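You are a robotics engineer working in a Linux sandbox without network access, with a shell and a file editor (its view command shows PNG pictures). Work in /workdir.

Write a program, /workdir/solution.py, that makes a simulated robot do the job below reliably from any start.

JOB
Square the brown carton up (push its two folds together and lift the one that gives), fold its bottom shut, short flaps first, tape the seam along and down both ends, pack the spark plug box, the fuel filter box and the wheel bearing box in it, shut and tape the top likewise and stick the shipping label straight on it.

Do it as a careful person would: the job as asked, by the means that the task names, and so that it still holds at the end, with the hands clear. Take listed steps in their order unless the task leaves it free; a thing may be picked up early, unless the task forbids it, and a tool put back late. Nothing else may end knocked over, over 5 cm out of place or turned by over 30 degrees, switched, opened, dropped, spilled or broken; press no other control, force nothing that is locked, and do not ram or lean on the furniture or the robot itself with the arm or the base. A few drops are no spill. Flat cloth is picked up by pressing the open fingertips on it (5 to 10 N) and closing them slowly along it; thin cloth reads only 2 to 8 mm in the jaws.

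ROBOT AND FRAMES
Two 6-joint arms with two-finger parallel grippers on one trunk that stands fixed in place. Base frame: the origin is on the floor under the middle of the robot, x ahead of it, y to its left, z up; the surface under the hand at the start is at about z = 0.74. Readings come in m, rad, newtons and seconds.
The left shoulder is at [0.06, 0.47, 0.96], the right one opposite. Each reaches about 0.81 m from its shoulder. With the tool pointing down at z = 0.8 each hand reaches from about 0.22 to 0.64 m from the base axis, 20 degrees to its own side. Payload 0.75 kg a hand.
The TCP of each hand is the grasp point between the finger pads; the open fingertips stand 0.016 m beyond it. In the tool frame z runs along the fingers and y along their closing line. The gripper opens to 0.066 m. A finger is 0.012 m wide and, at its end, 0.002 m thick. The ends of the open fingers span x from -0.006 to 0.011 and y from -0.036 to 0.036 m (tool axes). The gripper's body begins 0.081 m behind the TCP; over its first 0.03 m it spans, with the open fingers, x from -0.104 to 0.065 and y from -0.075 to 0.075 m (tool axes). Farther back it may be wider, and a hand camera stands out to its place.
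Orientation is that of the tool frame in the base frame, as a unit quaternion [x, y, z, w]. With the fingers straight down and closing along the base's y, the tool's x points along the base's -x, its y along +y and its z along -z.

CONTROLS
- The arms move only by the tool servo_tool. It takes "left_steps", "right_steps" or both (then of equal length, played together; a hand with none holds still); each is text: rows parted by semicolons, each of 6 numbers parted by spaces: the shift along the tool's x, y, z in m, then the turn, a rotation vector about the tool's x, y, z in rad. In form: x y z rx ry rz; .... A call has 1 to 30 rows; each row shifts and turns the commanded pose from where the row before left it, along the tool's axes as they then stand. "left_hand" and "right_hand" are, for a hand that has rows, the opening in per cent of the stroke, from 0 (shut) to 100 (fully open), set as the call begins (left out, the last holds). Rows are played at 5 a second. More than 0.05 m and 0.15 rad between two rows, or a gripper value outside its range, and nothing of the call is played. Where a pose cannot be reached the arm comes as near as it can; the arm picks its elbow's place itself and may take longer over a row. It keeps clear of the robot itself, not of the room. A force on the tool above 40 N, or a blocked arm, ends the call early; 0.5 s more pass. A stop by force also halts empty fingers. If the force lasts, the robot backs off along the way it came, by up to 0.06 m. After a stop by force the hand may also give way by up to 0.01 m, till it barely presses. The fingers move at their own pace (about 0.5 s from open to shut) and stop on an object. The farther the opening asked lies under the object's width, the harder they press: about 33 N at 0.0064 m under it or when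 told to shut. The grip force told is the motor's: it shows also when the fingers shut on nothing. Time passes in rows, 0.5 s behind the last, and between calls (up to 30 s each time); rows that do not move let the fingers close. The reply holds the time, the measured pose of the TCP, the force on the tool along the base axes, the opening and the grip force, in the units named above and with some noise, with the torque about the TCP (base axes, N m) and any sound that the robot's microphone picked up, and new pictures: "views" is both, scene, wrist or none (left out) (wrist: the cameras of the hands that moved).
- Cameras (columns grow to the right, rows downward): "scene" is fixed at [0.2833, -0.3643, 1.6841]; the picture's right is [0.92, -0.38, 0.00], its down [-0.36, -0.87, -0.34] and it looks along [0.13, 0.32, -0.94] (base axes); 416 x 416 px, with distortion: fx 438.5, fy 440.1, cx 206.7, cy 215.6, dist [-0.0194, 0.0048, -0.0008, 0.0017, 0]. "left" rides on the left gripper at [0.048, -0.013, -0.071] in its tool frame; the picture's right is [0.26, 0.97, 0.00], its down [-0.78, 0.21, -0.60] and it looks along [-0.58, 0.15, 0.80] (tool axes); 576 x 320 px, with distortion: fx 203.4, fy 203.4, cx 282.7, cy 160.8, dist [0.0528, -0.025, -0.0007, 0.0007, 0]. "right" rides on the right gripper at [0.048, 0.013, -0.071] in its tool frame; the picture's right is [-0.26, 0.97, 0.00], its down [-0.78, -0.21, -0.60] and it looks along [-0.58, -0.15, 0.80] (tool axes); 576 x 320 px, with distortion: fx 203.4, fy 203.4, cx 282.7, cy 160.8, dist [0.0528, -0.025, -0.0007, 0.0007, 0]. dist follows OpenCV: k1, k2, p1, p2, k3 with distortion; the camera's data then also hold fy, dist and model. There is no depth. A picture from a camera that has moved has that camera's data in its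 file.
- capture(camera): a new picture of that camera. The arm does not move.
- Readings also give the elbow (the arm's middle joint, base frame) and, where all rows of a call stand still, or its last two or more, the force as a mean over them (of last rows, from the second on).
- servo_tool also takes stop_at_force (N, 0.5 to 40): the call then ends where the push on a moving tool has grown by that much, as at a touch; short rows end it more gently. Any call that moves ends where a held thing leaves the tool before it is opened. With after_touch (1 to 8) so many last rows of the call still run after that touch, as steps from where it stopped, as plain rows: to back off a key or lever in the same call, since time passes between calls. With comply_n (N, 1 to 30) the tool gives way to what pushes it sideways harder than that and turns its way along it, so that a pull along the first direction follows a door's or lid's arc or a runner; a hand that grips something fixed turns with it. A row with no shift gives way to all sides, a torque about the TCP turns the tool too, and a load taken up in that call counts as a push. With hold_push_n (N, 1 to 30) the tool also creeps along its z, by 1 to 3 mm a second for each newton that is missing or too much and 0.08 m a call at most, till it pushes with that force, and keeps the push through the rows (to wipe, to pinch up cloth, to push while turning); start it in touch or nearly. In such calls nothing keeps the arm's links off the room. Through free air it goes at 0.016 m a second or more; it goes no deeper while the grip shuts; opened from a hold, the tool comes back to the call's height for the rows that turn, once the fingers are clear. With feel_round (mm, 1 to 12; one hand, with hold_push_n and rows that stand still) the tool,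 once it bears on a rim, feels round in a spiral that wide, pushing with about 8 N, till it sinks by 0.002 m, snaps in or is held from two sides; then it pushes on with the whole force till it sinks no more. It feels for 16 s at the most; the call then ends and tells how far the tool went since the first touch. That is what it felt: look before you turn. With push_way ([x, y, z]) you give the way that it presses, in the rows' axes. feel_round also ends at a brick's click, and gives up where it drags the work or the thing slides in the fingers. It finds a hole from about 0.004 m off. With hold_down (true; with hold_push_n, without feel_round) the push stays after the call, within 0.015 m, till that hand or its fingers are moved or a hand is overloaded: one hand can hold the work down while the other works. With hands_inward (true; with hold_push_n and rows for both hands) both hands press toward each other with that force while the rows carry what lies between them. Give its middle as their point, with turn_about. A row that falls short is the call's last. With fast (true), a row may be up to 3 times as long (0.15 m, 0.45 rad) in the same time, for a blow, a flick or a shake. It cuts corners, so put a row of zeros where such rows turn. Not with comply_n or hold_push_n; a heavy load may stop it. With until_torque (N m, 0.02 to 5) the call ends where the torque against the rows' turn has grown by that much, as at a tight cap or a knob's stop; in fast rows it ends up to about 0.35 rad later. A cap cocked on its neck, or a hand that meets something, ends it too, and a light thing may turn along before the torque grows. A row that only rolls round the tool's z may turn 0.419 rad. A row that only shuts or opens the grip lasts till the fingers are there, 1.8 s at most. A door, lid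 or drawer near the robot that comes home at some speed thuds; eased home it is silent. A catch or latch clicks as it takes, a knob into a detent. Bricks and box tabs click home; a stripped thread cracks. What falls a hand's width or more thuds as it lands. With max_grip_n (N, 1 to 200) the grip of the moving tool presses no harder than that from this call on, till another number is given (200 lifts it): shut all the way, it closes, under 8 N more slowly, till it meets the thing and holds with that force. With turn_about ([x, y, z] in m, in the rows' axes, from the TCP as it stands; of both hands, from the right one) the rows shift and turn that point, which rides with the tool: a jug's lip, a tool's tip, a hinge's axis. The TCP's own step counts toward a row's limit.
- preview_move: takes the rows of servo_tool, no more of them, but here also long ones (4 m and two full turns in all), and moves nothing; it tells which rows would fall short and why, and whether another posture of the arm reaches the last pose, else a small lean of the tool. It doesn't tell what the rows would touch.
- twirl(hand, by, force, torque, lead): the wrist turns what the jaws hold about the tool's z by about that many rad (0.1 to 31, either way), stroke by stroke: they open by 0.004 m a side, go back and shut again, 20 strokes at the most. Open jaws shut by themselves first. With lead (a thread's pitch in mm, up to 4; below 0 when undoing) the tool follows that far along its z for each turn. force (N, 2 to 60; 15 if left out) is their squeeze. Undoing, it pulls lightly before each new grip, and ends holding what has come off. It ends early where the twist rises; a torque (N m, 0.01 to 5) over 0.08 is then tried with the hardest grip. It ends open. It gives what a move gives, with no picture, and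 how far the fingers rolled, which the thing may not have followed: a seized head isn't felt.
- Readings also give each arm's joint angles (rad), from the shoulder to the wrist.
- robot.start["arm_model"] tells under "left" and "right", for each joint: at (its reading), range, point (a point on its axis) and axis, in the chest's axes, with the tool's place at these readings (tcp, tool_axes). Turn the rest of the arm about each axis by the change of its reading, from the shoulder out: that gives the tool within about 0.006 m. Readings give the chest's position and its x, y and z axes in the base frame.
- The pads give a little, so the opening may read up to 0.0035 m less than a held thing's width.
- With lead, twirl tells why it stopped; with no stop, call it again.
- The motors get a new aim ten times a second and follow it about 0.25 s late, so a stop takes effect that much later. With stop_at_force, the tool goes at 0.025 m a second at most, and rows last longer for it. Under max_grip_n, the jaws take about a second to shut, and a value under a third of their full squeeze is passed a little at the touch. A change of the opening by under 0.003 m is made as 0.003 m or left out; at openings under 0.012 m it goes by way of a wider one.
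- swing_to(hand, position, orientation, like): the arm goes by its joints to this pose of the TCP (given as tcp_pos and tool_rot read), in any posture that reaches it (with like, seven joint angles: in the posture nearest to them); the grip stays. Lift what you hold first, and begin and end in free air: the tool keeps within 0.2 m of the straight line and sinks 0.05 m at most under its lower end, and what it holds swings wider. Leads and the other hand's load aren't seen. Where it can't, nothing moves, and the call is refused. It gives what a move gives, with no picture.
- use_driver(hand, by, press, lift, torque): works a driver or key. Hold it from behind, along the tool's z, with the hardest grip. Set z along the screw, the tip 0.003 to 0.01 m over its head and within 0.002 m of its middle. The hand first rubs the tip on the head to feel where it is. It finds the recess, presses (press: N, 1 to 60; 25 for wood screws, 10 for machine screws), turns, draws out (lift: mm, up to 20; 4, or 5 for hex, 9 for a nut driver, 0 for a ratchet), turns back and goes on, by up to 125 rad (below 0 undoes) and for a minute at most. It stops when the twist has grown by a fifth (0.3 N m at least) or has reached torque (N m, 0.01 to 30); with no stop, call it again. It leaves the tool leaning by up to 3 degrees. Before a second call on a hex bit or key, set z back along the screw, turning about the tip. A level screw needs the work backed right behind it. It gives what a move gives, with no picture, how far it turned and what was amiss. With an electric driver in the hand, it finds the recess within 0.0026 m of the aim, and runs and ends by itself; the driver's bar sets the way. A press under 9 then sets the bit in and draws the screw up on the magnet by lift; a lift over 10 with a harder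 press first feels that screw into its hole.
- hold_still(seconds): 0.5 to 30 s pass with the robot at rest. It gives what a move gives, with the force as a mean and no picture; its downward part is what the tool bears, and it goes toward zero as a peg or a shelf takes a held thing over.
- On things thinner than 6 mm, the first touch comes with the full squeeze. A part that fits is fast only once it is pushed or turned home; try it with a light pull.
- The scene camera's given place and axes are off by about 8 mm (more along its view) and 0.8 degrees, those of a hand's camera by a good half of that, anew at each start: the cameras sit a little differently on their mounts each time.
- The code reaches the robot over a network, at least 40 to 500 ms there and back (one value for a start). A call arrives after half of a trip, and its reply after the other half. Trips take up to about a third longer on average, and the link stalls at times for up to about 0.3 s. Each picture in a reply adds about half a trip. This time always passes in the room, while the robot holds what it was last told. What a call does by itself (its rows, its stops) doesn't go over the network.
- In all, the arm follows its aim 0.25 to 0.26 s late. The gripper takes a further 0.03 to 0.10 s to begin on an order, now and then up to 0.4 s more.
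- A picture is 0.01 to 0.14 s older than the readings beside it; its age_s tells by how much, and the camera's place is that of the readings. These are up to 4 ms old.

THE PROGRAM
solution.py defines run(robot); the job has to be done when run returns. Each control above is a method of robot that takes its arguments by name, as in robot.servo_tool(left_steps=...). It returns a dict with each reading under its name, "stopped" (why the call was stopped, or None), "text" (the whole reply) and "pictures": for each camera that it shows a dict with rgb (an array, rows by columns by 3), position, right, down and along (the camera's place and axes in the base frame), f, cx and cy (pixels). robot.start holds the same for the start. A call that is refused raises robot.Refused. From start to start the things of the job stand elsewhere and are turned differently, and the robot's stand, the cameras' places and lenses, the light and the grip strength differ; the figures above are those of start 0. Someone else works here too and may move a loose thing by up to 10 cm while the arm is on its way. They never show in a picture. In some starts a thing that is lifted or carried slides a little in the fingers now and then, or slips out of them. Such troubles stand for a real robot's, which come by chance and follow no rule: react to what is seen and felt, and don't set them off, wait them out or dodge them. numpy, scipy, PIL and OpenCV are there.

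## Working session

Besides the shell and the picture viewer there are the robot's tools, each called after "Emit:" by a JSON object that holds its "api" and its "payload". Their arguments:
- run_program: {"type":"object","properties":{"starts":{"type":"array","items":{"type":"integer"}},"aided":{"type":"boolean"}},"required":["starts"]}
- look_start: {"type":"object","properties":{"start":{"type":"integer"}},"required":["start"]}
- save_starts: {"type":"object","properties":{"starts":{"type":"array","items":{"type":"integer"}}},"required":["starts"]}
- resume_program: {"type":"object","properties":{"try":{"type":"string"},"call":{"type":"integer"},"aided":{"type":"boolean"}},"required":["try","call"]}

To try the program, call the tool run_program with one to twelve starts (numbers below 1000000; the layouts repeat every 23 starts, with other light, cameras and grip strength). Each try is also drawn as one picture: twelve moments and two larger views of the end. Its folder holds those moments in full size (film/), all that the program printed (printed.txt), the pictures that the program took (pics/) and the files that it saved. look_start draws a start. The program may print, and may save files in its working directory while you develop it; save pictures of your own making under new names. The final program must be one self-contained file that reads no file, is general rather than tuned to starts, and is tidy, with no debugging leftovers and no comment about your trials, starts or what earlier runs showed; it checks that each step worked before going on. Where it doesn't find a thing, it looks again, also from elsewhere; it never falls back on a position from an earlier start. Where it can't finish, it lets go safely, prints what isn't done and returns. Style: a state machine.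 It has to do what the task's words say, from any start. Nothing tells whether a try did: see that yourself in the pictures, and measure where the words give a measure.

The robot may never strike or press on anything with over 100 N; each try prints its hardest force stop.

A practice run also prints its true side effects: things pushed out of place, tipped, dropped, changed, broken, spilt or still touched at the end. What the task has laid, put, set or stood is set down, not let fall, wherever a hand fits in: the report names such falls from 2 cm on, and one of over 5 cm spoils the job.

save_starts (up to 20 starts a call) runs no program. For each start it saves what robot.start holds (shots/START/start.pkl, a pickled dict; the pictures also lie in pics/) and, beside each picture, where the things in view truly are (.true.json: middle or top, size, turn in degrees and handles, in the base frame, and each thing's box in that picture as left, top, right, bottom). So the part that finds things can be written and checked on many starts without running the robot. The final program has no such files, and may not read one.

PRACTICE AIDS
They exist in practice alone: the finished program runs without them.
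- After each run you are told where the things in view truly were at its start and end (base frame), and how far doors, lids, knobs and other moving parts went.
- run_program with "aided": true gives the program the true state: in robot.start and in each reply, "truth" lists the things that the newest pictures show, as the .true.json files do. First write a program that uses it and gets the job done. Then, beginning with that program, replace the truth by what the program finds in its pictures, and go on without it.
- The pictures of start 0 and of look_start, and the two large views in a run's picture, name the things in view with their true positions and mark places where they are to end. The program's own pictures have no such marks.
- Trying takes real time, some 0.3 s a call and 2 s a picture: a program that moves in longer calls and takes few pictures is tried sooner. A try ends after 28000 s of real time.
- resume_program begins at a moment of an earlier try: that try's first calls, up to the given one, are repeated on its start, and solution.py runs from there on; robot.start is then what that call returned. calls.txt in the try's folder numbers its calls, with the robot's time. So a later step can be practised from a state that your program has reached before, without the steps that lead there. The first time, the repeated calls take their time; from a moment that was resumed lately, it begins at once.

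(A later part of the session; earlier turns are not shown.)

View /workdir/v/a.png

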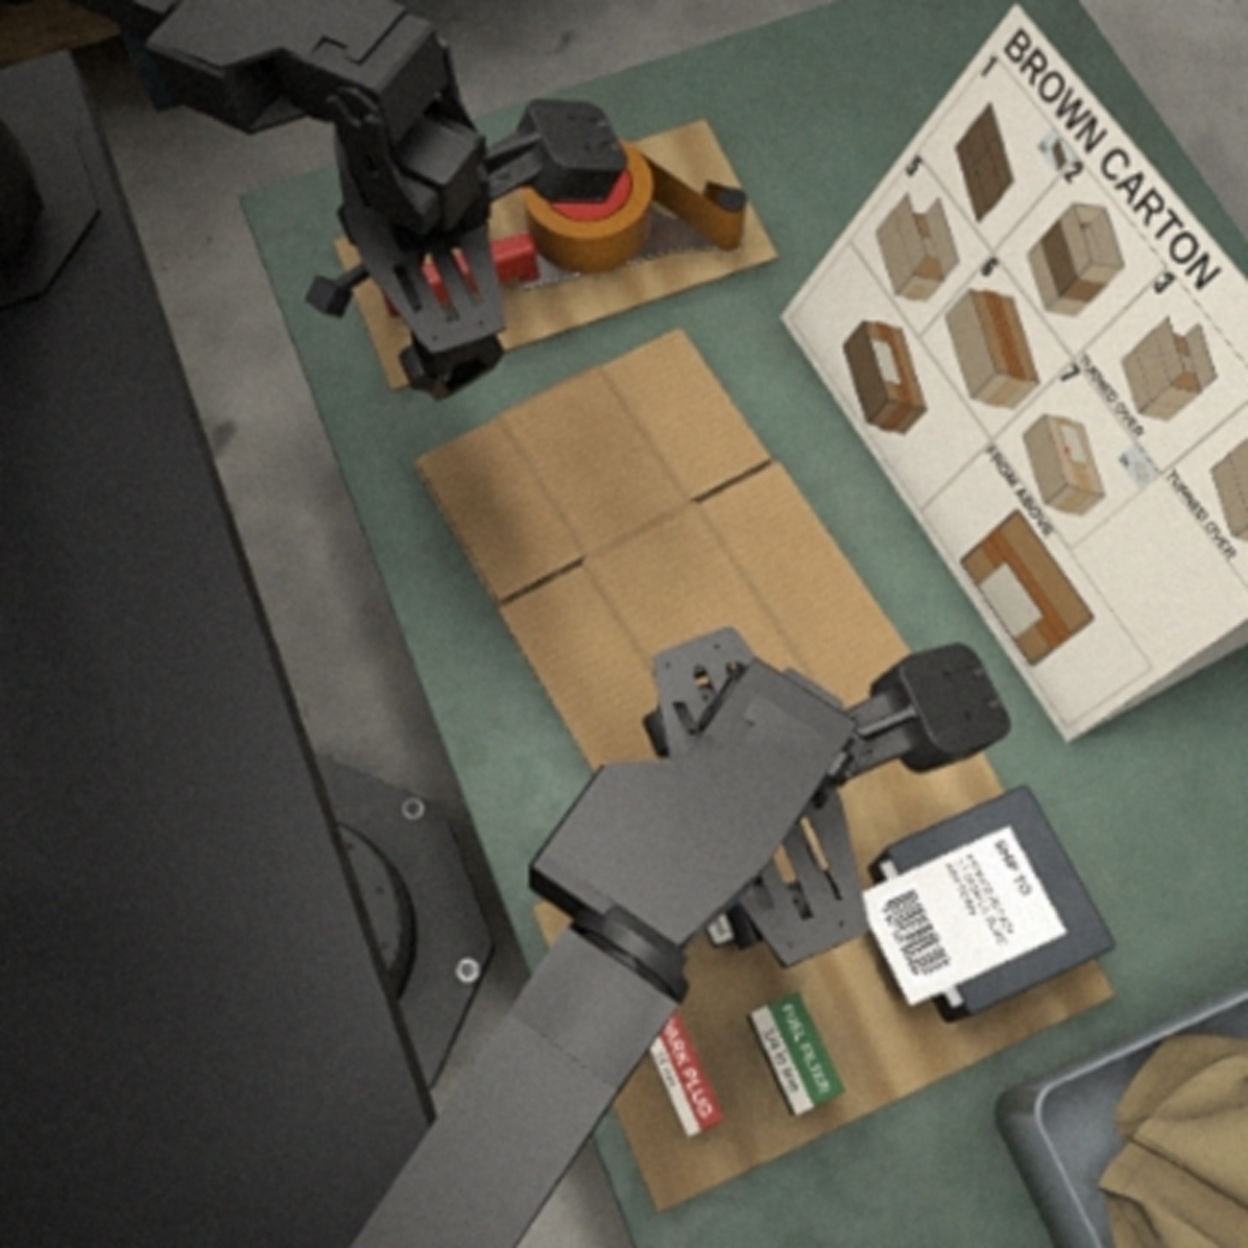

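View /workdir/v/b.png

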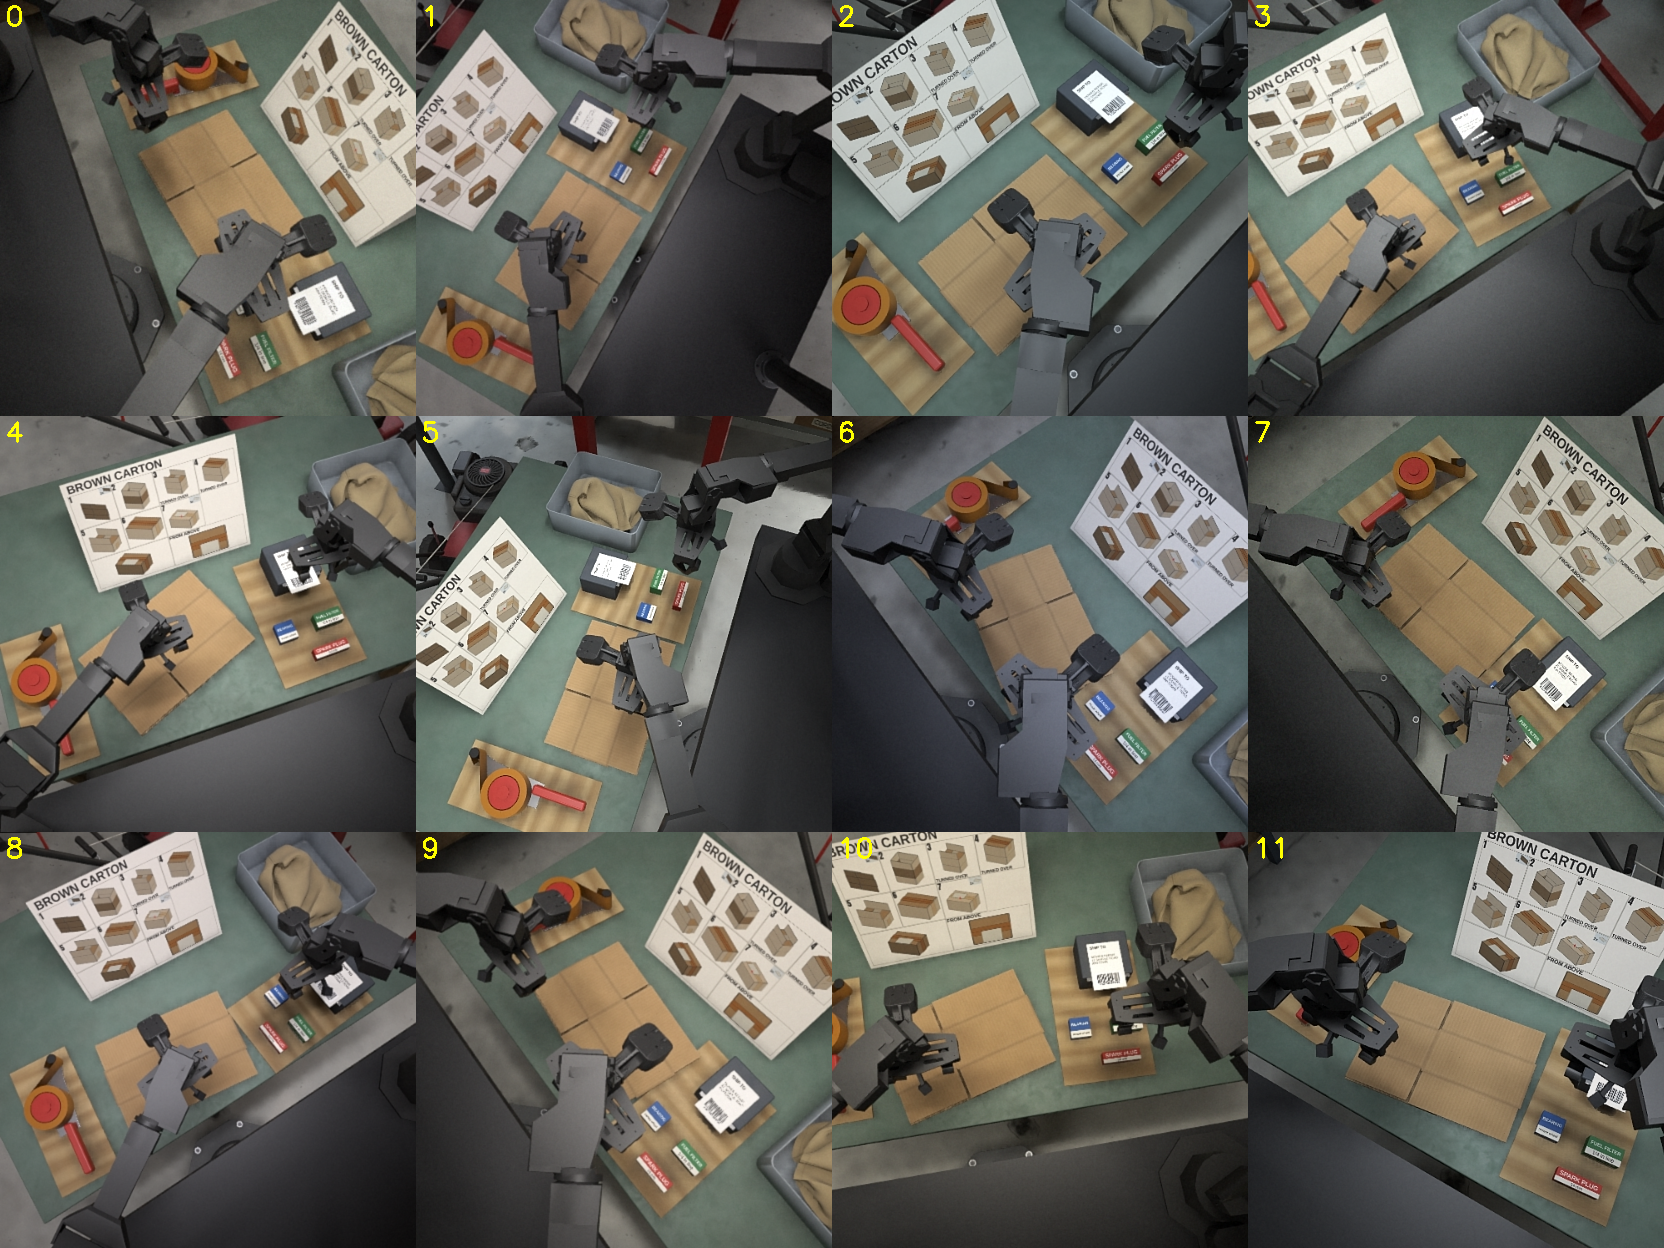

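View /workdir/v/c.png

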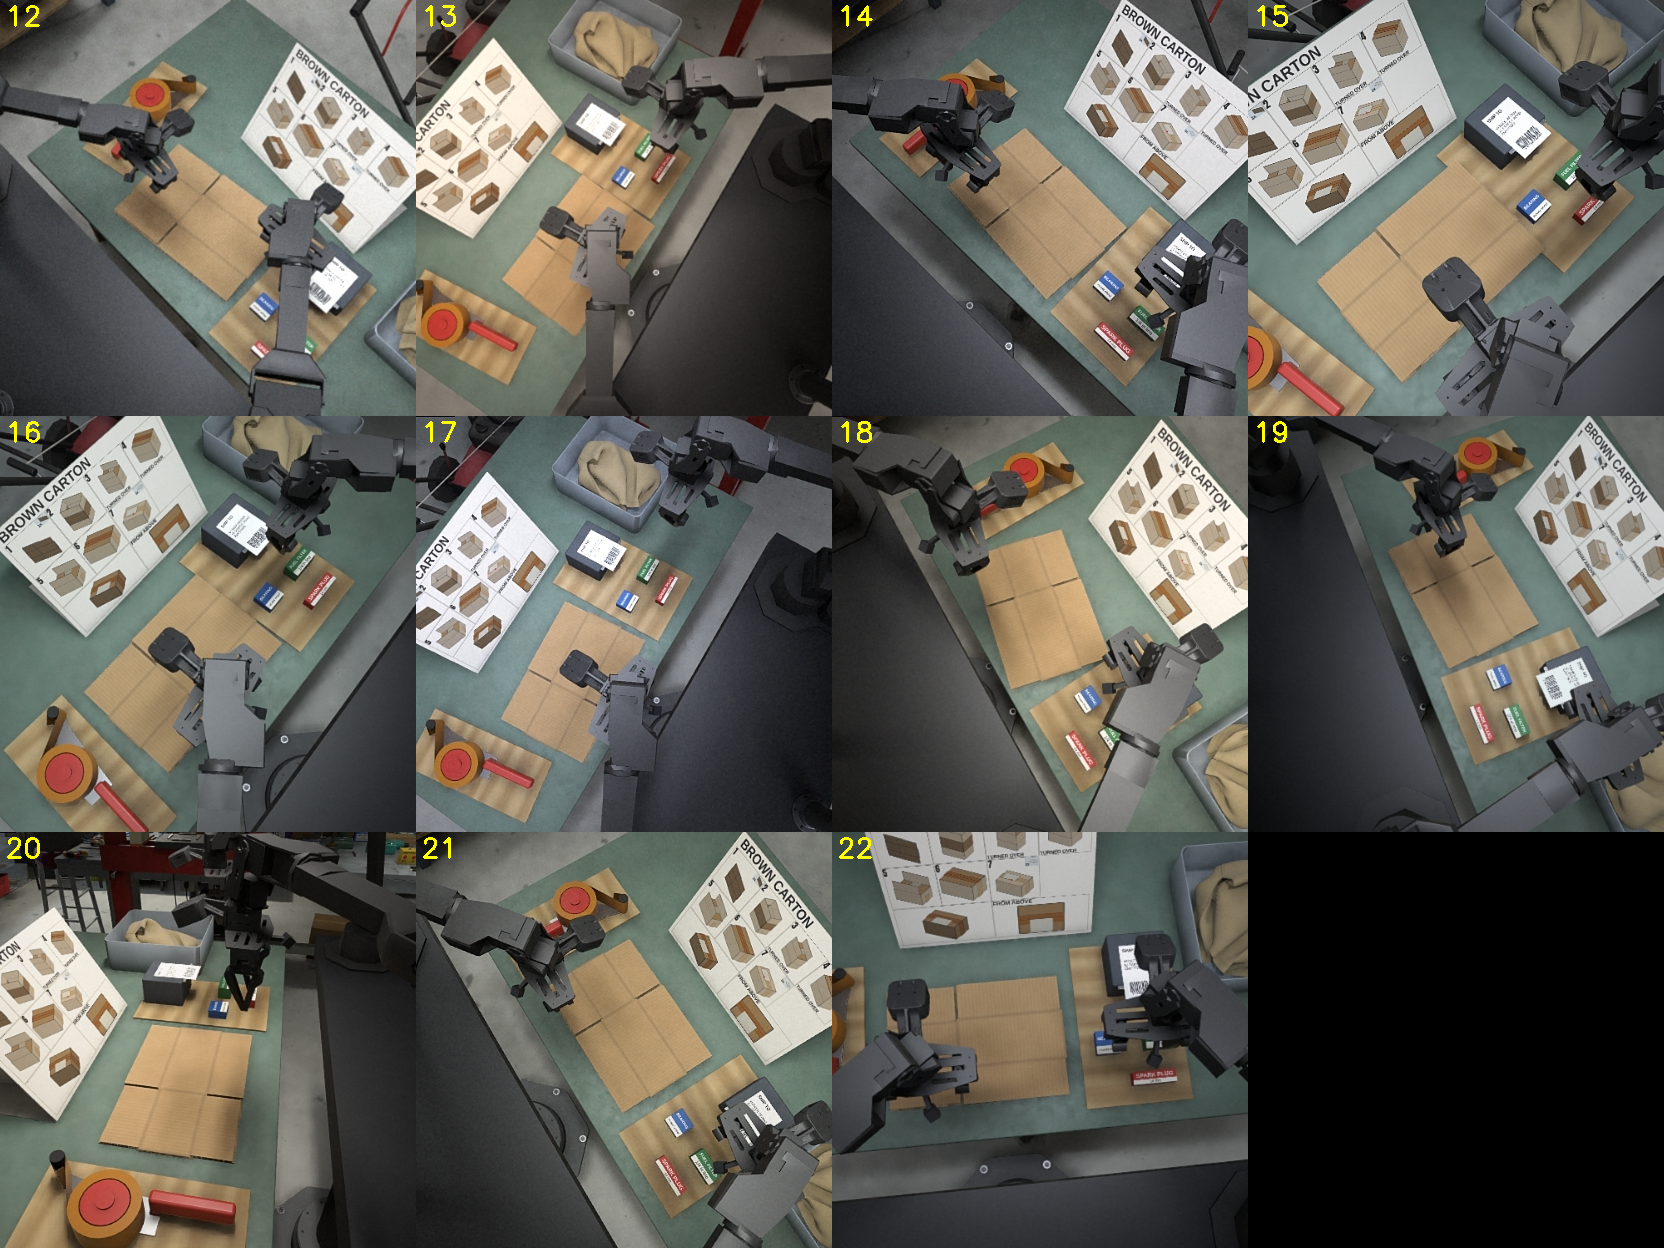

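```bash
cd /workdir; cat > tab.py <<'E'
import json,pickle,numpy as np
names={}
for i in range(23):
    th={}
    for c in ['scene','left','right']:
        for t in json.load(open(f'shots/{i}/pics/000_{c}.true.json'))['things']:
            th[t['name']]=t
    for n,t in th.items(): names.setdefault(n,[]).append((i,t))
for n,l in names.items():
    print('==',n)
    if 'flap' in n and 'front bottom' not in n: 
        print(len(l)); continue
    for i,t in l:
        print(i,{k:v for k,v in t.items() if k not in('name','box','moves','shut_open','tilt')}.values().__repr__()[12:])
for i in range(23):
    d=pickle.load(open(f'shots/{i}/start.pkl','rb'))
    p=d['pictures']['scene']
    print(i,d['left_tcp_pos'],d['right_tcp_pos'],d['chest position'],p['position'],p['f'],p['rgb'].shape,d['pictures']['left']['f'],d['arm_model']['left']['point'][1])
E
python3 tab.py
```

```text
== spark plug box
0 [[0.336, -0.331, 0.759], [0.088, 0.026, 0.026], -89.0, [0.746, 0.772]])
1 [[0.283, -0.351, 0.759], [0.088, 0.026, 0.026], -91.0, [0.746, 0.772]])
2 [[0.366, -0.309, 0.759], [0.088, 0.026, 0.026], -91.0, [0.746, 0.772]])
3 [[0.29, -0.354, 0.759], [0.088, 0.026, 0.026], -95.0, [0.746, 0.772]])
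4 [[0.299, -0.354, 0.759], [0.088, 0.026, 0.026], -88.0, [0.746, 0.772]])
5 [[0.339, -0.328, 0.759], [0.088, 0.026, 0.026], -88.0, [0.746, 0.772]])
6 [[0.364, -0.306, 0.759], [0.088, 0.026, 0.026], -89.0, [0.746, 0.772]])
7 [[0.339, -0.31, 0.759], [0.088, 0.026, 0.026], -88.0, [0.746, 0.772]])
8 [[0.349, -0.247, 0.759], [0.088, 0.026, 0.026], -176.0, [0.746, 0.772]])
9 [[0.339, -0.313, 0.759], [0.088, 0.026, 0.026], -88.0, [0.746, 0.772]])
10 [[0.364, -0.362, 0.759], [0.088, 0.026, 0.026], -92.0, [0.746, 0.772]])
11 [[0.305, -0.307, 0.759], [0.088, 0.026, 0.026], -86.0, [0.746, 0.772]])
12 [[0.286, -0.316, 0.759], [0.088, 0.026, 0.026], -88.0, [0.746, 0.772]])
13 [[0.35, -0.306, 0.759], [0.088, 0.026, 0.026], -92.0, [0.746, 0.772]])
14 [[0.346, -0.32, 0.759], [0.088, 0.026, 0.026], -92.0, [0.746, 0.772]])
15 [[0.362, -0.313, 0.759], [0.088, 0.026, 0.026], -86.0, [0.746, 0.772]])
16 [[0.361, -0.302, 0.759], [0.088, 0.026, 0.026], -90.0, [0.746, 0.772]])
17 [[0.357, -0.323, 0.759], [0.088, 0.026, 0.026], -88.0, [0.746, 0.772]])
18 [[0.295, -0.321, 0.759], [0.088, 0.026, 0.026], -88.0, [0.746, 0.772]])
19 [[0.305, -0.31, 0.759], [0.088, 0.026, 0.026], -91.0, [0.746, 0.772]])
20 [[0.355, -0.325, 0.759], [0.088, 0.026, 0.026], -90.0, [0.746, 0.772]])
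21 [[0.355, -0.325, 0.759], [0.088, 0.026, 0.026], -90.0, [0.746, 0.772]])
22 [[0.355, -0.325, 0.759], [0.088, 0.026, 0.026], -90.0, [0.746, 0.772]])
== brown carton inside
0 [[0.417, 0.081, 0.818], [0.208, 0.138], -82.0])
1 [[0.346, 0.068, 0.818], [0.208, 0.138], -93.0])
2 [[0.421, 0.121, 0.818], [0.208, 0.138], -92.0])
3 [[0.338, 0.072, 0.818], [0.208, 0.138], -78.0])
4 [[0.364, 0.077, 0.818], [0.208, 0.138], -67.0])
5 [[0.379, 0.082, 0.818], [0.208, 0.138], -88.0])
6 [[0.425, 0.112, 0.819], [0.208, 0.138], -106.0])
7 [[0.421, 0.094, 0.819], [0.208, 0.138], -84.0])
8 [[0.407, 0.082, 0.818], [0.208, 0.138], -98.0])
9 [[0.446, 0.092, 0.819], [0.208, 0.138], -96.0])
10 [[0.395, 0.058, 0.818], [0.208, 0.138], -75.0])
11 [[0.359, 0.111, 0.818], [0.208, 0.138], -83.0])
12 [[0.367, 0.108, 0.818], [0.208, 0.138], -84.0])
13 [[0.389, 0.097, 0.818], [0.208, 0.138], -94.0])
14 [[0.421, 0.09, 0.818], [0.208, 0.138], -96.0])
15 [[0.437, 0.076, 0.819], [0.208, 0.138], -89.0])
16 [[0.443, 0.101, 0.818], [0.208, 0.138], -92.0])
17 [[0.392, 0.097, 0.818], [0.208, 0.138], -85.0])
18 [[0.361, 0.114, 0.818], [0.208, 0.138], -102.0])
19 [[0.347, 0.103, 0.818], [0.208, 0.138], -86.0])
20 [[0.42, 0.105, 0.818], [0.208, 0.138], -90.0])
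21 [[0.42, 0.105, 0.818], [0.208, 0.138], -90.0])
22 [[0.42, 0.105, 0.818], [0.208, 0.138], -90.0])
== fuel filter box
0 [[0.412, -0.354, 0.763], [0.07, 0.036, 0.034], -89.0, [0.746, 0.78]])
1 [[0.357, -0.376, 0.763], [0.07, 0.036, 0.034], -91.0, [0.746, 0.78]])
2 [[0.44, -0.336, 0.763], [0.07, 0.036, 0.034], -91.0, [0.746, 0.78]])
3 [[0.363, -0.385, 0.763], [0.07, 0.036, 0.034], -95.0, [0.746, 0.78]])
4 [[0.374, -0.377, 0.763], [0.07, 0.036, 0.034], -88.0, [0.746, 0.78]])
5 [[0.415, -0.351, 0.763], [0.07, 0.036, 0.034], -88.0, [0.746, 0.78]])
6 [[0.44, -0.33, 0.763], [0.07, 0.036, 0.034], -89.0, [0.746, 0.78]])
7 [[0.415, -0.332, 0.763], [0.07, 0.036, 0.034], -88.0, [0.746, 0.78]])
8 [[0.329, -0.324, 0.763], [0.07, 0.036, 0.034], -176.0, [0.746, 0.78]])
9 [[0.414, -0.336, 0.763], [0.07, 0.036, 0.034], -88.0, [0.746, 0.78]])
10 [[0.438, -0.389, 0.763], [0.07, 0.036, 0.034], -92.0, [0.746, 0.78]])
11 [[0.382, -0.327, 0.763], [0.07, 0.036, 0.034], -86.0, [0.746, 0.78]])
12 [[0.362, -0.338, 0.763], [0.07, 0.036, 0.034], -88.0, [0.746, 0.78]])
13 [[0.424, -0.334, 0.763], [0.07, 0.036, 0.034], -92.0, [0.746, 0.78]])
14 [[0.42, -0.347, 0.763], [0.07, 0.036, 0.034], -92.0, [0.746, 0.78]])
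15 [[0.438, -0.334, 0.763], [0.07, 0.036, 0.034], -86.0, [0.746, 0.78]])
16 [[0.436, -0.327, 0.763], [0.07, 0.036, 0.034], -90.0, [0.746, 0.78]])
17 [[0.433, -0.345, 0.763], [0.07, 0.036, 0.034], -88.0, [0.746, 0.78]])
18 [[0.371, -0.343, 0.763], [0.07, 0.036, 0.034], -88.0, [0.746, 0.78]])
19 [[0.379, -0.336, 0.763], [0.07, 0.036, 0.034], -91.0, [0.746, 0.78]])
20 [[0.43, -0.35, 0.763], [0.07, 0.036, 0.034], -90.0, [0.746, 0.78]])
21 [[0.43, -0.35, 0.763], [0.07, 0.036, 0.034], -90.0, [0.746, 0.78]])
22 [[0.43, -0.35, 0.763], [0.07, 0.036, 0.034], -90.0, [0.746, 0.78]])
== wheel bearing box
0 [[0.414, -0.244, 0.758], [0.048, 0.048, 0.024], -89.0, [0.746, 0.77]])
1 [[0.363, -0.267, 0.758], [0.048, 0.048, 0.024], -91.0, [0.746, 0.77]])
2 [[0.447, -0.226, 0.758], [0.048, 0.048, 0.024], -91.0, [0.746, 0.77]])
3 [[0.377, -0.276, 0.758], [0.048, 0.048, 0.024], -95.0, [0.746, 0.77]])
4 [[0.376, -0.267, 0.758], [0.048, 0.048, 0.024], -88.0, [0.746, 0.77]])
5 [[0.416, -0.241, 0.758], [0.048, 0.048, 0.024], -88.0, [0.746, 0.77]])
6 [[0.442, -0.22, 0.758], [0.048, 0.048, 0.024], -89.0, [0.746, 0.77]])
7 [[0.416, -0.222, 0.758], [0.048, 0.048, 0.024], -88.0, [0.746, 0.77]])
8 [[0.439, -0.322, 0.758], [0.048, 0.048, 0.024], -176.0, [0.746, 0.77]])
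9 [[0.416, -0.226, 0.758], [0.048, 0.048, 0.024], -88.0, [0.746, 0.77]])
10 [[0.447, -0.28, 0.758], [0.048, 0.048, 0.024], -92.0, [0.746, 0.77]])
11 [[0.379, -0.217, 0.758], [0.048, 0.048, 0.024], -86.0, [0.746, 0.77]])
12 [[0.363, -0.228, 0.758], [0.048, 0.048, 0.024], -88.0, [0.746, 0.77]])
13 [[0.434, -0.224, 0.758], [0.048, 0.048, 0.024], -92.0, [0.746, 0.77]])
14 [[0.428, -0.238, 0.758], [0.048, 0.048, 0.024], -92.0, [0.746, 0.77]])
15 [[0.436, -0.224, 0.758], [0.048, 0.048, 0.024], -86.0, [0.746, 0.77]])
16 [[0.44, -0.217, 0.758], [0.048, 0.048, 0.024], -90.0, [0.746, 0.77]])
17 [[0.434, -0.235, 0.758], [0.048, 0.048, 0.024], -88.0, [0.746, 0.77]])
18 [[0.371, -0.232, 0.758], [0.048, 0.048, 0.024], -88.0, [0.746, 0.77]])
19 [[0.386, -0.227, 0.758], [0.048, 0.048, 0.024], -91.0, [0.746, 0.77]])
20 [[0.435, -0.24, 0.758], [0.048, 0.048, 0.024], -90.0, [0.746, 0.77]])
21 [[0.435, -0.24, 0.758], [0.048, 0.048, 0.024], -90.0, [0.746, 0.77]])
22 [[0.435, -0.24, 0.758], [0.048, 0.048, 0.024], -90.0, [0.746, 0.77]])
== shipping label
0 [[0.541, -0.316, 0.821], [0.076, 0.114, 0.0], -89.0, [0.82, 0.822]])
1 [[0.488, -0.343, 0.821], [0.076, 0.114, 0.0], -91.0, [0.82, 0.822]])
2 [[0.571, -0.303, 0.821], [0.076, 0.114, 0.0], -91.0, [0.82, 0.822]])
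3 [[0.495, -0.361, 0.821], [0.076, 0.114, 0.0], -95.0, [0.82, 0.822]])
4 [[0.503, -0.338, 0.821], [0.076, 0.114, 0.0], -88.0, [0.82, 0.822]])
5 [[0.544, -0.312, 0.821], [0.076, 0.114, 0.0], -88.0, [0.82, 0.822]])
6 [[0.569, -0.292, 0.821], [0.076, 0.114, 0.0], -89.0, [0.82, 0.822]])
7 [[0.544, -0.292, 0.821], [0.076, 0.114, 0.0], -88.0, [0.82, 0.822]])
8 [[0.372, -0.451, 0.821], [0.076, 0.114, 0.0], -176.0, [0.82, 0.822]])
9 [[0.543, -0.296, 0.821], [0.076, 0.114, 0.0], -88.0, [0.82, 0.822]])
10 [[0.57, -0.359, 0.821], [0.076, 0.114, 0.0], -92.0, [0.82, 0.822]])
11 [[0.509, -0.282, 0.821], [0.076, 0.114, 0.0], -86.0, [0.82, 0.822]])
12 [[0.491, -0.299, 0.821], [0.076, 0.114, 0.0], -88.0, [0.82, 0.822]])
13 [[0.555, -0.304, 0.821], [0.076, 0.114, 0.0], -92.0, [0.82, 0.822]])
14 [[0.551, -0.316, 0.821], [0.076, 0.114, 0.0], -92.0, [0.82, 0.822]])
15 [[0.566, -0.291, 0.821], [0.076, 0.114, 0.0], -86.0, [0.82, 0.822]])
16 [[0.566, -0.291, 0.821], [0.076, 0.114, 0.0], -90.0, [0.82, 0.822]])
17 [[0.562, -0.306, 0.821], [0.076, 0.114, 0.0], -88.0, [0.82, 0.822]])
18 [[0.499, -0.302, 0.821], [0.076, 0.114, 0.0], -88.0, [0.82, 0.822]])
19 [[0.51, -0.304, 0.821], [0.076, 0.114, 0.0], -91.0, [0.82, 0.822]])
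20 [[0.56, -0.315, 0.821], [0.076, 0.114, 0.0], -90.0, [0.82, 0.822]])
21 [[0.56, -0.315, 0.821], [0.076, 0.114, 0.0], -90.0, [0.82, 0.822]])
22 [[0.56, -0.315, 0.821], [0.076, 0.114, 0.0], -90.0, [0.82, 0.822]])
== brown carton left bottom flap
23
== brown carton front bottom flap
0 [[0.373, 0.075, 0.742], [[0.339, 0.106, 0.742]], [-0.13, 0.99, 0.0], [0.411, 0.08, 0.742], 0.0])
1 [[0.302, 0.07, 0.742], [[0.274, 0.107, 0.742]], [0.05, 1.0, 0.0], [0.34, 0.068, 0.742], 0.0])
2 [[0.377, 0.122, 0.742], [[0.349, 0.159, 0.742]], [0.04, 1.0, 0.0], [0.415, 0.121, 0.742], 0.0])
3 [[0.295, 0.063, 0.742], [[0.258, 0.092, 0.742]], [-0.21, 0.98, 0.0], [0.332, 0.071, 0.742], 0.0])
4 [[0.323, 0.06, 0.742], [[0.282, 0.081, 0.742]], [-0.38, 0.92, 0.0], [0.359, 0.074, 0.742], 0.0])
5 [[0.335, 0.081, 0.742], [[0.304, 0.115, 0.742]], [-0.03, 1.0, 0.0], [0.373, 0.082, 0.742], 0.0])
6 [[0.383, 0.124, 0.742], [[0.365, 0.166, 0.742]], [0.28, 0.96, 0.0], [0.42, 0.113, 0.742], 0.2])
7 [[0.377, 0.089, 0.742], [[0.344, 0.121, 0.742]], [-0.11, 0.99, 0.0], [0.415, 0.093, 0.742], 0.0])
8 [[0.363, 0.088, 0.742], [[0.338, 0.127, 0.742]], [0.13, 0.99, 0.0], [0.401, 0.083, 0.742], 0.0])
9 [[0.402, 0.097, 0.742], [[0.376, 0.135, 0.742]], [0.11, 0.99, 0.0], [0.44, 0.092, 0.742], 0.1])
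10 [[0.352, 0.047, 0.742], [[0.314, 0.074, 0.742]], [-0.26, 0.97, 0.0], [0.389, 0.057, 0.742], 0.0])
11 [[0.316, 0.106, 0.742], [[0.282, 0.138, 0.742]], [-0.12, 0.99, 0.0], [0.353, 0.111, 0.742], 0.0])
12 [[0.323, 0.103, 0.742], [[0.29, 0.136, 0.742]], [-0.1, 0.99, 0.0], [0.361, 0.107, 0.742], 0.0])
13 [[0.344, 0.1, 0.742], [[0.318, 0.138, 0.742]], [0.08, 1.0, 0.0], [0.383, 0.097, 0.742], 0.0])
14 [[0.377, 0.095, 0.742], [[0.351, 0.134, 0.742]], [0.1, 0.99, 0.0], [0.415, 0.091, 0.742], 0.0])
15 [[0.393, 0.075, 0.742], [[0.363, 0.11, 0.742]], [-0.02, 1.0, 0.0], [0.431, 0.075, 0.742], 0.0])
16 [[0.399, 0.103, 0.742], [[0.371, 0.14, 0.742]], [0.04, 1.0, 0.0], [0.437, 0.102, 0.742], 0.0])
17 [[0.348, 0.093, 0.742], [[0.315, 0.126, 0.742]], [-0.09, 1.0, 0.0], [0.386, 0.096, 0.742], 0.0])
18 [[0.318, 0.123, 0.742], [[0.296, 0.164, 0.742]], [0.21, 0.98, 0.0], [0.355, 0.115, 0.742], 0.0])
19 [[0.303, 0.1, 0.742], [[0.271, 0.133, 0.742]], [-0.08, 1.0, 0.0], [0.341, 0.103, 0.742], 0.0])
20 [[0.376, 0.105, 0.742], [[0.346, 0.141, 0.742]], [0.0, 1.0, 0.0], [0.414, 0.105, 0.742], 0.0])
21 [[0.376, 0.105, 0.742], [[0.346, 0.141, 0.742]], [0.0, 1.0, 0.0], [0.414, 0.105, 0.742], 0.0])
22 [[0.376, 0.105, 0.742], [[0.346, 0.141, 0.742]], [0.0, 1.0, 0.0], [0.414, 0.105, 0.742], 0.0])
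== spares board
0 [[0.46, -0.298, 0.743], [0.22, 0.35, 0.006], -89.0, [0.74, 0.746]])
1 [[0.408, -0.322, 0.743], [0.22, 0.35, 0.006], -91.0, [0.74, 0.746]])
2 [[0.491, -0.282, 0.743], [0.22, 0.35, 0.006], -91.0, [0.74, 0.746]])
3 [[0.417, -0.334, 0.743], [0.22, 0.35, 0.006], -95.0, [0.74, 0.746]])
4 [[0.423, -0.32, 0.743], [0.22, 0.35, 0.006], -88.0, [0.74, 0.746]])
5 [[0.463, -0.294, 0.743], [0.22, 0.35, 0.006], -88.0, [0.74, 0.746]])
6 [[0.489, -0.274, 0.743], [0.22, 0.35, 0.006], -89.0, [0.74, 0.746]])
7 [[0.463, -0.275, 0.743], [0.22, 0.35, 0.006], -88.0, [0.74, 0.746]])
8 [[0.387, -0.37, 0.743], [0.22, 0.35, 0.006], -176.0, [0.74, 0.746]])
9 [[0.463, -0.279, 0.743], [0.22, 0.35, 0.006], -88.0, [0.74, 0.746]])
10 [[0.49, -0.336, 0.743], [0.22, 0.35, 0.006], -92.0, [0.74, 0.746]])
11 [[0.428, -0.268, 0.743], [0.22, 0.35, 0.006], -86.0, [0.74, 0.746]])
12 [[0.41, -0.281, 0.743], [0.22, 0.35, 0.006], -88.0, [0.74, 0.746]])
13 [[0.476, -0.281, 0.743], [0.22, 0.35, 0.006], -92.0, [0.74, 0.746]])
14 [[0.472, -0.294, 0.743], [0.22, 0.35, 0.006], -92.0, [0.74, 0.746]])
15 [[0.484, -0.276, 0.743], [0.22, 0.35, 0.006], -86.0, [0.74, 0.746]])
16 [[0.485, -0.272, 0.743], [0.22, 0.35, 0.006], -90.0, [0.74, 0.746]])
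17 [[0.481, -0.289, 0.743], [0.22, 0.35, 0.006], -88.0, [0.74, 0.746]])
18 [[0.418, -0.285, 0.743], [0.22, 0.35, 0.006], -88.0, [0.74, 0.746]])
20 [[0.48, -0.295, 0.743], [0.22, 0.35, 0.006], -90.0, [0.74, 0.746]])
21 [[0.48, -0.295, 0.743], [0.22, 0.35, 0.006], -90.0, [0.74, 0.746]])
22 [[0.48, -0.295, 0.743], [0.22, 0.35, 0.006], -90.0, [0.74, 0.746]])
== label feeder
0 [[0.567, -0.316, 0.783], [0.12, 0.118, 0.075], -89.0, [0.746, 0.821]])
2 [[0.597, -0.303, 0.783], [0.12, 0.118, 0.075], -91.0, [0.746, 0.821]])
3 [[0.521, -0.363, 0.783], [0.12, 0.118, 0.075], -95.0, [0.746, 0.821]])
4 [[0.529, -0.337, 0.783], [0.12, 0.118, 0.075], -88.0, [0.746, 0.821]])
5 [[0.57, -0.311, 0.783], [0.12, 0.118, 0.075], -88.0, [0.746, 0.821]])
6 [[0.595, -0.291, 0.783], [0.12, 0.118, 0.075], -89.0, [0.746, 0.821]])
7 [[0.57, -0.291, 0.783], [0.12, 0.118, 0.075], -88.0, [0.746, 0.821]])
8 [[0.374, -0.477, 0.783], [0.12, 0.118, 0.075], -176.0, [0.746, 0.821]])
9 [[0.569, -0.296, 0.783], [0.12, 0.118, 0.075], -88.0, [0.746, 0.821]])
11 [[0.535, -0.28, 0.783], [0.12, 0.118, 0.075], -86.0, [0.746, 0.821]])
12 [[0.517, -0.298, 0.783], [0.12, 0.118, 0.075], -88.0, [0.746, 0.821]])
13 [[0.581, -0.306, 0.783], [0.12, 0.118, 0.075], -92.0, [0.746, 0.821]])
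14 [[0.577, -0.317, 0.783], [0.12, 0.118, 0.075], -92.0, [0.746, 0.821]])
15 [[0.592, -0.289, 0.783], [0.12, 0.118, 0.075], -86.0, [0.746, 0.821]])
16 [[0.592, -0.291, 0.783], [0.12, 0.118, 0.075], -90.0, [0.746, 0.821]])
17 [[0.588, -0.305, 0.783], [0.12, 0.118, 0.075], -88.0, [0.746, 0.821]])
18 [[0.525, -0.301, 0.783], [0.12, 0.118, 0.075], -88.0, [0.746, 0.821]])
19 [[0.536, -0.305, 0.783], [0.12, 0.118, 0.075], -91.0, [0.746, 0.821]])
20 [[0.586, -0.315, 0.783], [0.12, 0.118, 0.075], -90.0, [0.746, 0.821]])
21 [[0.586, -0.315, 0.783], [0.12, 0.118, 0.075], -90.0, [0.746, 0.821]])
22 [[0.586, -0.315, 0.783], [0.12, 0.118, 0.075], -90.0, [0.746, 0.821]])
== brown carton left wall
0 [[0.456, 0.121, 0.748], [-0.99, -0.13, 0.0], [0.466, 0.047, 0.749], 2.0])
1 [[0.392, 0.1, 0.748], [-1.0, 0.05, 0.0], [0.388, 0.025, 0.749], 2.0])
2 [[0.467, 0.154, 0.748], [-1.0, 0.04, 0.0], [0.464, 0.079, 0.749], 2.0])
3 [[0.375, 0.116, 0.748], [-0.98, -0.21, 0.0], [0.39, 0.042, 0.749], 2.0])
4 [[0.392, 0.126, 0.748], [-0.92, -0.38, 0.0], [0.421, 0.057, 0.749], 2.0])
5 [[0.422, 0.119, 0.748], [-1.0, -0.03, 0.0], [0.425, 0.044, 0.749], 2.0])
6 [[0.478, 0.133, 0.749], [-0.96, 0.28, 0.0], [0.457, 0.061, 0.749], 2.0])
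7 [[0.462, 0.133, 0.748], [-0.99, -0.11, 0.0], [0.469, 0.059, 0.749], 2.0])
8 [[0.455, 0.111, 0.748], [-0.99, 0.13, 0.0], [0.445, 0.037, 0.749], 2.0])
9 [[0.494, 0.122, 0.749], [-0.99, 0.11, 0.0], [0.486, 0.047, 0.75], 2.0])
10 [[0.429, 0.104, 0.748], [-0.97, -0.26, 0.0], [0.448, 0.031, 0.749], 2.0])
11 [[0.399, 0.152, 0.748], [-0.99, -0.12, 0.0], [0.409, 0.077, 0.749], 2.0])
12 [[0.408, 0.147, 0.748], [-0.99, -0.1, 0.0], [0.416, 0.073, 0.749], 2.0])
13 [[0.436, 0.128, 0.748], [-1.0, 0.08, 0.0], [0.43, 0.053, 0.749], 2.0])
14 [[0.469, 0.121, 0.748], [-0.99, 0.1, 0.0], [0.462, 0.046, 0.749], 2.0])
15 [[0.481, 0.112, 0.749], [-1.0, -0.02, 0.0], [0.483, 0.037, 0.75], 2.0])
16 [[0.489, 0.135, 0.748], [-1.0, 0.04, 0.0], [0.487, 0.06, 0.749], 2.0])
17 [[0.434, 0.136, 0.748], [-1.0, -0.09, 0.0], [0.44, 0.061, 0.749], 2.0])
18 [[0.412, 0.139, 0.748], [-0.98, 0.21, 0.0], [0.396, 0.065, 0.749], 2.0])
19 [[0.389, 0.142, 0.748], [-1.0, -0.08, 0.0], [0.395, 0.067, 0.749], 2.0])
20 [[0.465, 0.14, 0.748], [-1.0, 0.0, 0.0], [0.465, 0.065, 0.749], 2.0])
21 [[0.465, 0.14, 0.748], [-1.0, 0.0, 0.0], [0.465, 0.065, 0.749], 2.0])
22 [[0.465, 0.14, 0.748], [-1.0, 0.0, 0.0], [0.465, 0.065, 0.749], 2.0])
== brown carton back bottom flap
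23
== brown carton back wall
0 [[0.481, -0.062, 0.751], [-0.99, -0.13, 0.0], [0.495, -0.171, 0.749], 178.0])
1 [[0.382, -0.084, 0.751], [-1.0, 0.05, 0.0], [0.376, -0.194, 0.749], 178.0])
2 [[0.46, -0.031, 0.751], [-1.0, 0.04, 0.0], [0.456, -0.141, 0.749], 178.0])
3 [[0.413, -0.065, 0.751], [-0.98, -0.21, 0.0], [0.436, -0.173, 0.749], 178.0])
4 [[0.463, -0.045, 0.751], [-0.92, -0.38, 0.0], [0.505, -0.146, 0.749], 178.0])
5 [[0.429, -0.066, 0.751], [-1.0, -0.03, 0.0], [0.432, -0.176, 0.749], 178.0])
6 [[0.427, -0.045, 0.751], [-0.96, 0.28, 0.0], [0.396, -0.15, 0.749], 178.0])
7 [[0.481, -0.051, 0.751], [-0.99, -0.11, 0.0], [0.493, -0.16, 0.749], 178.0])
8 [[0.431, -0.072, 0.751], [-0.99, 0.13, 0.0], [0.416, -0.181, 0.749], 178.0])
9 [[0.473, -0.062, 0.752], [-0.99, 0.11, 0.0], [0.461, -0.172, 0.75], 178.0])
10 [[0.476, -0.075, 0.751], [-0.97, -0.26, 0.0], [0.505, -0.182, 0.749], 178.0])
11 [[0.422, -0.032, 0.751], [-0.99, -0.12, 0.0], [0.436, -0.141, 0.749], 178.0])
12 [[0.427, -0.037, 0.751], [-0.99, -0.1, 0.0], [0.439, -0.146, 0.749], 178.0])
13 [[0.421, -0.056, 0.751], [-1.0, 0.08, 0.0], [0.413, -0.166, 0.749], 178.0])
14 [[0.45, -0.063, 0.751], [-0.99, 0.1, 0.0], [0.439, -0.173, 0.749], 178.0])
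15 [[0.485, -0.073, 0.752], [-1.0, -0.02, 0.0], [0.488, -0.183, 0.75], 178.0])
16 [[0.483, -0.05, 0.751], [-1.0, 0.04, 0.0], [0.479, -0.16, 0.749], 178.0])
17 [[0.45, -0.049, 0.751], [-1.0, -0.09, 0.0], [0.46, -0.158, 0.749], 178.0])
18 [[0.373, -0.042, 0.751], [-0.98, 0.21, 0.0], [0.35, -0.15, 0.749], 178.0])
19 [[0.403, -0.043, 0.751], [-1.0, -0.08, 0.0], [0.412, -0.152, 0.749], 178.0])
20 [[0.465, -0.045, 0.751], [-1.0, 0.0, 0.0], [0.465, -0.155, 0.749], 178.0])
21 [[0.465, -0.045, 0.751], [-1.0, 0.0, 0.0], [0.465, -0.155, 0.749], 178.0])
22 [[0.465, -0.045, 0.751], [-1.0, 0.0, 0.0], [0.465, -0.155, 0.749], 178.0])
== brown carton left top flap
21
== brown carton front top flap
21
== brown carton back top flap
20
== red tape gun
0 [[0.501, 0.325, 0.775], [0.307, 0.125, 0.058], 0.0, [0.746, 0.804], [[0.408, 0.308, 0.775]]])
2 [[0.551, 0.339, 0.775], [0.307, 0.125, 0.058], 1.0, [0.746, 0.804], [[0.458, 0.32, 0.775]]])
4 [[0.407, 0.333, 0.775], [0.307, 0.125, 0.058], 2.0, [0.746, 0.804], [[0.314, 0.313, 0.775]]])
5 [[0.536, 0.32, 0.775], [0.307, 0.125, 0.058], 3.0, [0.746, 0.804], [[0.444, 0.298, 0.775]]])
6 [[0.485, 0.375, 0.775], [0.307, 0.125, 0.058], 5.0, [0.746, 0.804], [[0.393, 0.35, 0.775]]])
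7 [[0.59, 0.318, 0.775], [0.307, 0.125, 0.058], 0.0, [0.746, 0.804], [[0.497, 0.301, 0.775]]])
9 [[0.533, 0.348, 0.775], [0.307, 0.125, 0.058], -7.0, [0.746, 0.804], [[0.438, 0.342, 0.775]]])
10 [[0.491, 0.308, 0.775], [0.307, 0.125, 0.058], 1.0, [0.746, 0.804], [[0.398, 0.289, 0.775]]])
== brown carton right wall
1 [[0.38, -0.12, 0.744], [-1.0, 0.05, 0.0], [0.384, -0.045, 0.743], 2.0])
3 [[0.42, -0.1, 0.744], [-0.98, -0.21, 0.0], [0.405, -0.026, 0.743], 2.0])
8 [[0.426, -0.107, 0.744], [-0.99, 0.13, 0.0], [0.436, -0.033, 0.743], 2.0])
14 [[0.447, -0.098, 0.744], [-0.99, 0.1, 0.0], [0.455, -0.023, 0.743], 2.0])
16 [[0.482, -0.085, 0.744], [-1.0, 0.04, 0.0], [0.484, -0.01, 0.743], 2.0])
17 [[0.453, -0.084, 0.744], [-1.0, -0.09, 0.0], [0.447, -0.009, 0.743], 2.0])
18 [[0.365, -0.077, 0.744], [-0.98, 0.21, 0.0], [0.381, -0.003, 0.743], 2.0])
19 [[0.406, -0.078, 0.744], [-1.0, -0.08, 0.0], [0.4, -0.003, 0.743], 2.0])
21 [[0.465, -0.08, 0.744], [-1.0, 0.0, 0.0], [0.465, -0.005, 0.743], 2.0])
== brown carton right bottom flap
11
== tape gun board
10 [[0.492, 0.308, 0.743], [0.16, 0.35, 0.006], -89.0, [0.74, 0.746]])
== brown carton right top flap
1
== brown carton
20 [[0.465, 0.105, 0.742], [0.22, 0.101, 0.004], -90.0, [0.74, 0.743]])
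0 [0.3439, 0.0847, 1.0302] [0.3949, -0.2477, 1.0201] [-0.0, -0.0002, 0.9601] [ 0.2833 -0.3643  1.6841] 438.5 (416, 416, 3) 203.4 [0.06, 0.47, 0.0]
1 [0.3535, -0.0047, 0.9838] [0.3421, -0.3516, 1.0397] [0.0, 0.0, 0.96] [ 0.2382 -0.0285  1.7585] 360.8 (416, 416, 3) 203.4 [0.06, 0.47, 0.0]
2 [0.3433, 0.0868, 0.9898] [0.3518, -0.226, 1.0441] [0.0, 0.0001, 0.9599] [0.2536 0.2121 1.6669] 458.0 (416, 416, 3) 203.4 [0.06, 0.47, 0.0]
3 [0.2898, -0.0081, 0.9864] [0.3511, -0.3097, 1.0279] [-0.0, 0.0, 0.96] [0.0188 0.0468 2.0932] 546.4 (416, 416, 3) 203.4 [0.06, 0.47, 0.0]
4 [0.3474, 0.0653, 0.995] [0.3926, -0.308, 1.0304] [-0.0, 0.0001, 0.9598] [-0.0218  0.0641  2.0435] 556.6 (416, 416, 3) 203.4 [0.06, 0.47, 0.0]
5 [0.3525, 0.034, 0.9866] [0.3357, -0.2493, 1.0647] [0.0002, -0.0001, 0.96] [0.2994 0.2211 1.7241] 363.0 (416, 416, 3) 203.4 [0.06, 0.47, 0.0]
6 [0.343, 0.0888, 1.0137] [0.3086, -0.1738, 1.0623] [0.0001, -0.0001, 0.9599] [ 0.2625 -0.218   1.6813] 405.5 (416, 416, 3) 203.4 [0.06, 0.47, 0.0]
7 [0.3392, 0.1016, 0.9775] [0.3565, -0.2189, 1.0026] [-0.0002, -0.0, 0.9599] [ 0.3099 -0.1882  1.7198] 404.5 (416, 416, 3) 203.4 [0.06, 0.47, 0.0]
8 [0.3529, 0.0264, 0.9568] [0.3863, -0.3022, 0.9841] [-0.0, 0.0, 0.9601] [0.2511 0.0374 1.7232] 372.6 (416, 416, 3) 203.4 [0.06, 0.47, 0.0]
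9 [0.3418, 0.094, 1.0227] [0.303, -0.1826, 1.0723] [0.0, -0.0, 0.96] [ 0.2752 -0.2801  1.6795] 409.1 (416, 416, 3) 203.4 [0.06, 0.47, 0.0]
10 [0.3513, 0.0421, 0.9863] [0.356, -0.3376, 1.0778] [-0.0002, -0.0001, 0.9599] [ 0.1764 -0.1151  1.757 ] 440.2 (416, 416, 3) 203.4 [0.06, 0.47, 0.0]
11 [0.2733, 0.0964, 1.0683] [0.3757, -0.2363, 1.0677] [0.0, 0.0001, 0.9601] [ 0.1229 -0.1524  1.6962] 466.2 (416, 416, 3) 203.4 [0.06, 0.47, 0.0]
12 [0.3368, 0.109, 0.9839] [0.4139, -0.2196, 0.9933] [-0.0, 0.0, 0.9598] [ 0.0521 -0.3547  2.0099] 556.6 (416, 416, 3) 203.4 [0.06, 0.47, 0.0]
13 [0.3538, 0.0113, 0.9848] [0.3482, -0.2805, 1.0492] [-0.0003, 0.0001, 0.9601] [0.2887 0.0485 1.7372] 362.5 (416, 416, 3) 203.4 [0.06, 0.47, 0.0]
14 [0.3456, 0.0768, 0.9886] [0.3911, -0.3238, 1.0486] [-0.0001, -0.0001, 0.9601] [ 0.1934 -0.2344  1.67  ] 412.8 (416, 416, 3) 203.4 [0.06, 0.47, 0.0]
15 [0.2806, 0.0745, 1.0757] [0.3528, -0.2251, 1.0524] [-0.0001, -0.0001, 0.96] [0.2849 0.1262 1.6838] 500.5 (416, 416, 3) 203.4 [0.06, 0.47, 0.0]
16 [0.3456, 0.0769, 1.0048] [0.4451, -0.2513, 0.9793] [-0.0, -0.0001, 0.9601] [0.2955 0.1736 1.6749] 449.2 (416, 416, 3) 203.4 [0.06, 0.47, 0.0]
17 [0.2885, 0.0253, 1.0509] [0.3906, -0.3573, 1.1027] [0.0, -0.0, 0.96] [0.2728 0.0528 1.755 ] 366.8 (416, 416, 3) 203.4 [0.06, 0.47, 0.0]
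18 [0.2792, 0.0791, 1.0839] [0.4036, -0.2489, 1.0387] [0.0, -0.0, 0.9599] [ 0.2335 -0.2436  1.6902] 394.6 (416, 416, 3) 203.4 [0.06, 0.47, 0.0]
19 [0.3505, 0.0474, 0.9856] [0.4234, -0.4131, 1.0465] [0.0002, 0.0001, 0.96] [ 0.2125 -0.3587  1.7311] 418.5 (416, 416, 3) 203.4 [0.06, 0.47, 0.0]
20 [0.3439, 0.084, 1.0164] [0.4418, -0.2772, 1.0032] [0.0, 0.0002, 0.9601] [0.32   0.6175 1.3275] 393.6 (416, 416, 3) 203.4 [0.06, 0.47, 0.0]
21 [0.3388, 0.1038, 1.0113] [0.4465, -0.3246, 1.0422] [-0.0, -0.0, 0.9602] [ 0.2995 -0.205   1.7189] 417.0 (416, 416, 3) 203.4 [0.06, 0.47, 0.0]
22 [0.3464, 0.0745, 1.0269] [0.38, -0.2439, 1.0085] [-0.0, -0.0001, 0.9601] [ 0.2354 -0.0653  1.7149] 474.4 (416, 416, 3) 203.4 [0.06, 0.47, 0.0]
```

```bash
cd /workdir; python3 -c "
import cv2,numpy as np
a=cv2.imread('shots/4/pics/000_scene.png')[10:190,50:260]
b=cv2.imread('shots/15/pics/000_scene.png')[0:250,0:210]
a=cv2.resize(a,None,fx=5,fy=5,interpolation=cv2.INTER_CUBIC)
cv2.imwrite('v/a.png',a)
cv2.imwrite('v/b.png',cv2.resize(cv2.imread('shots/20/pics/000_scene.png'),None,fx=3,fy=3,interpolation=cv2.INTER_CUBIC))
"
```

```text
(no output)
```

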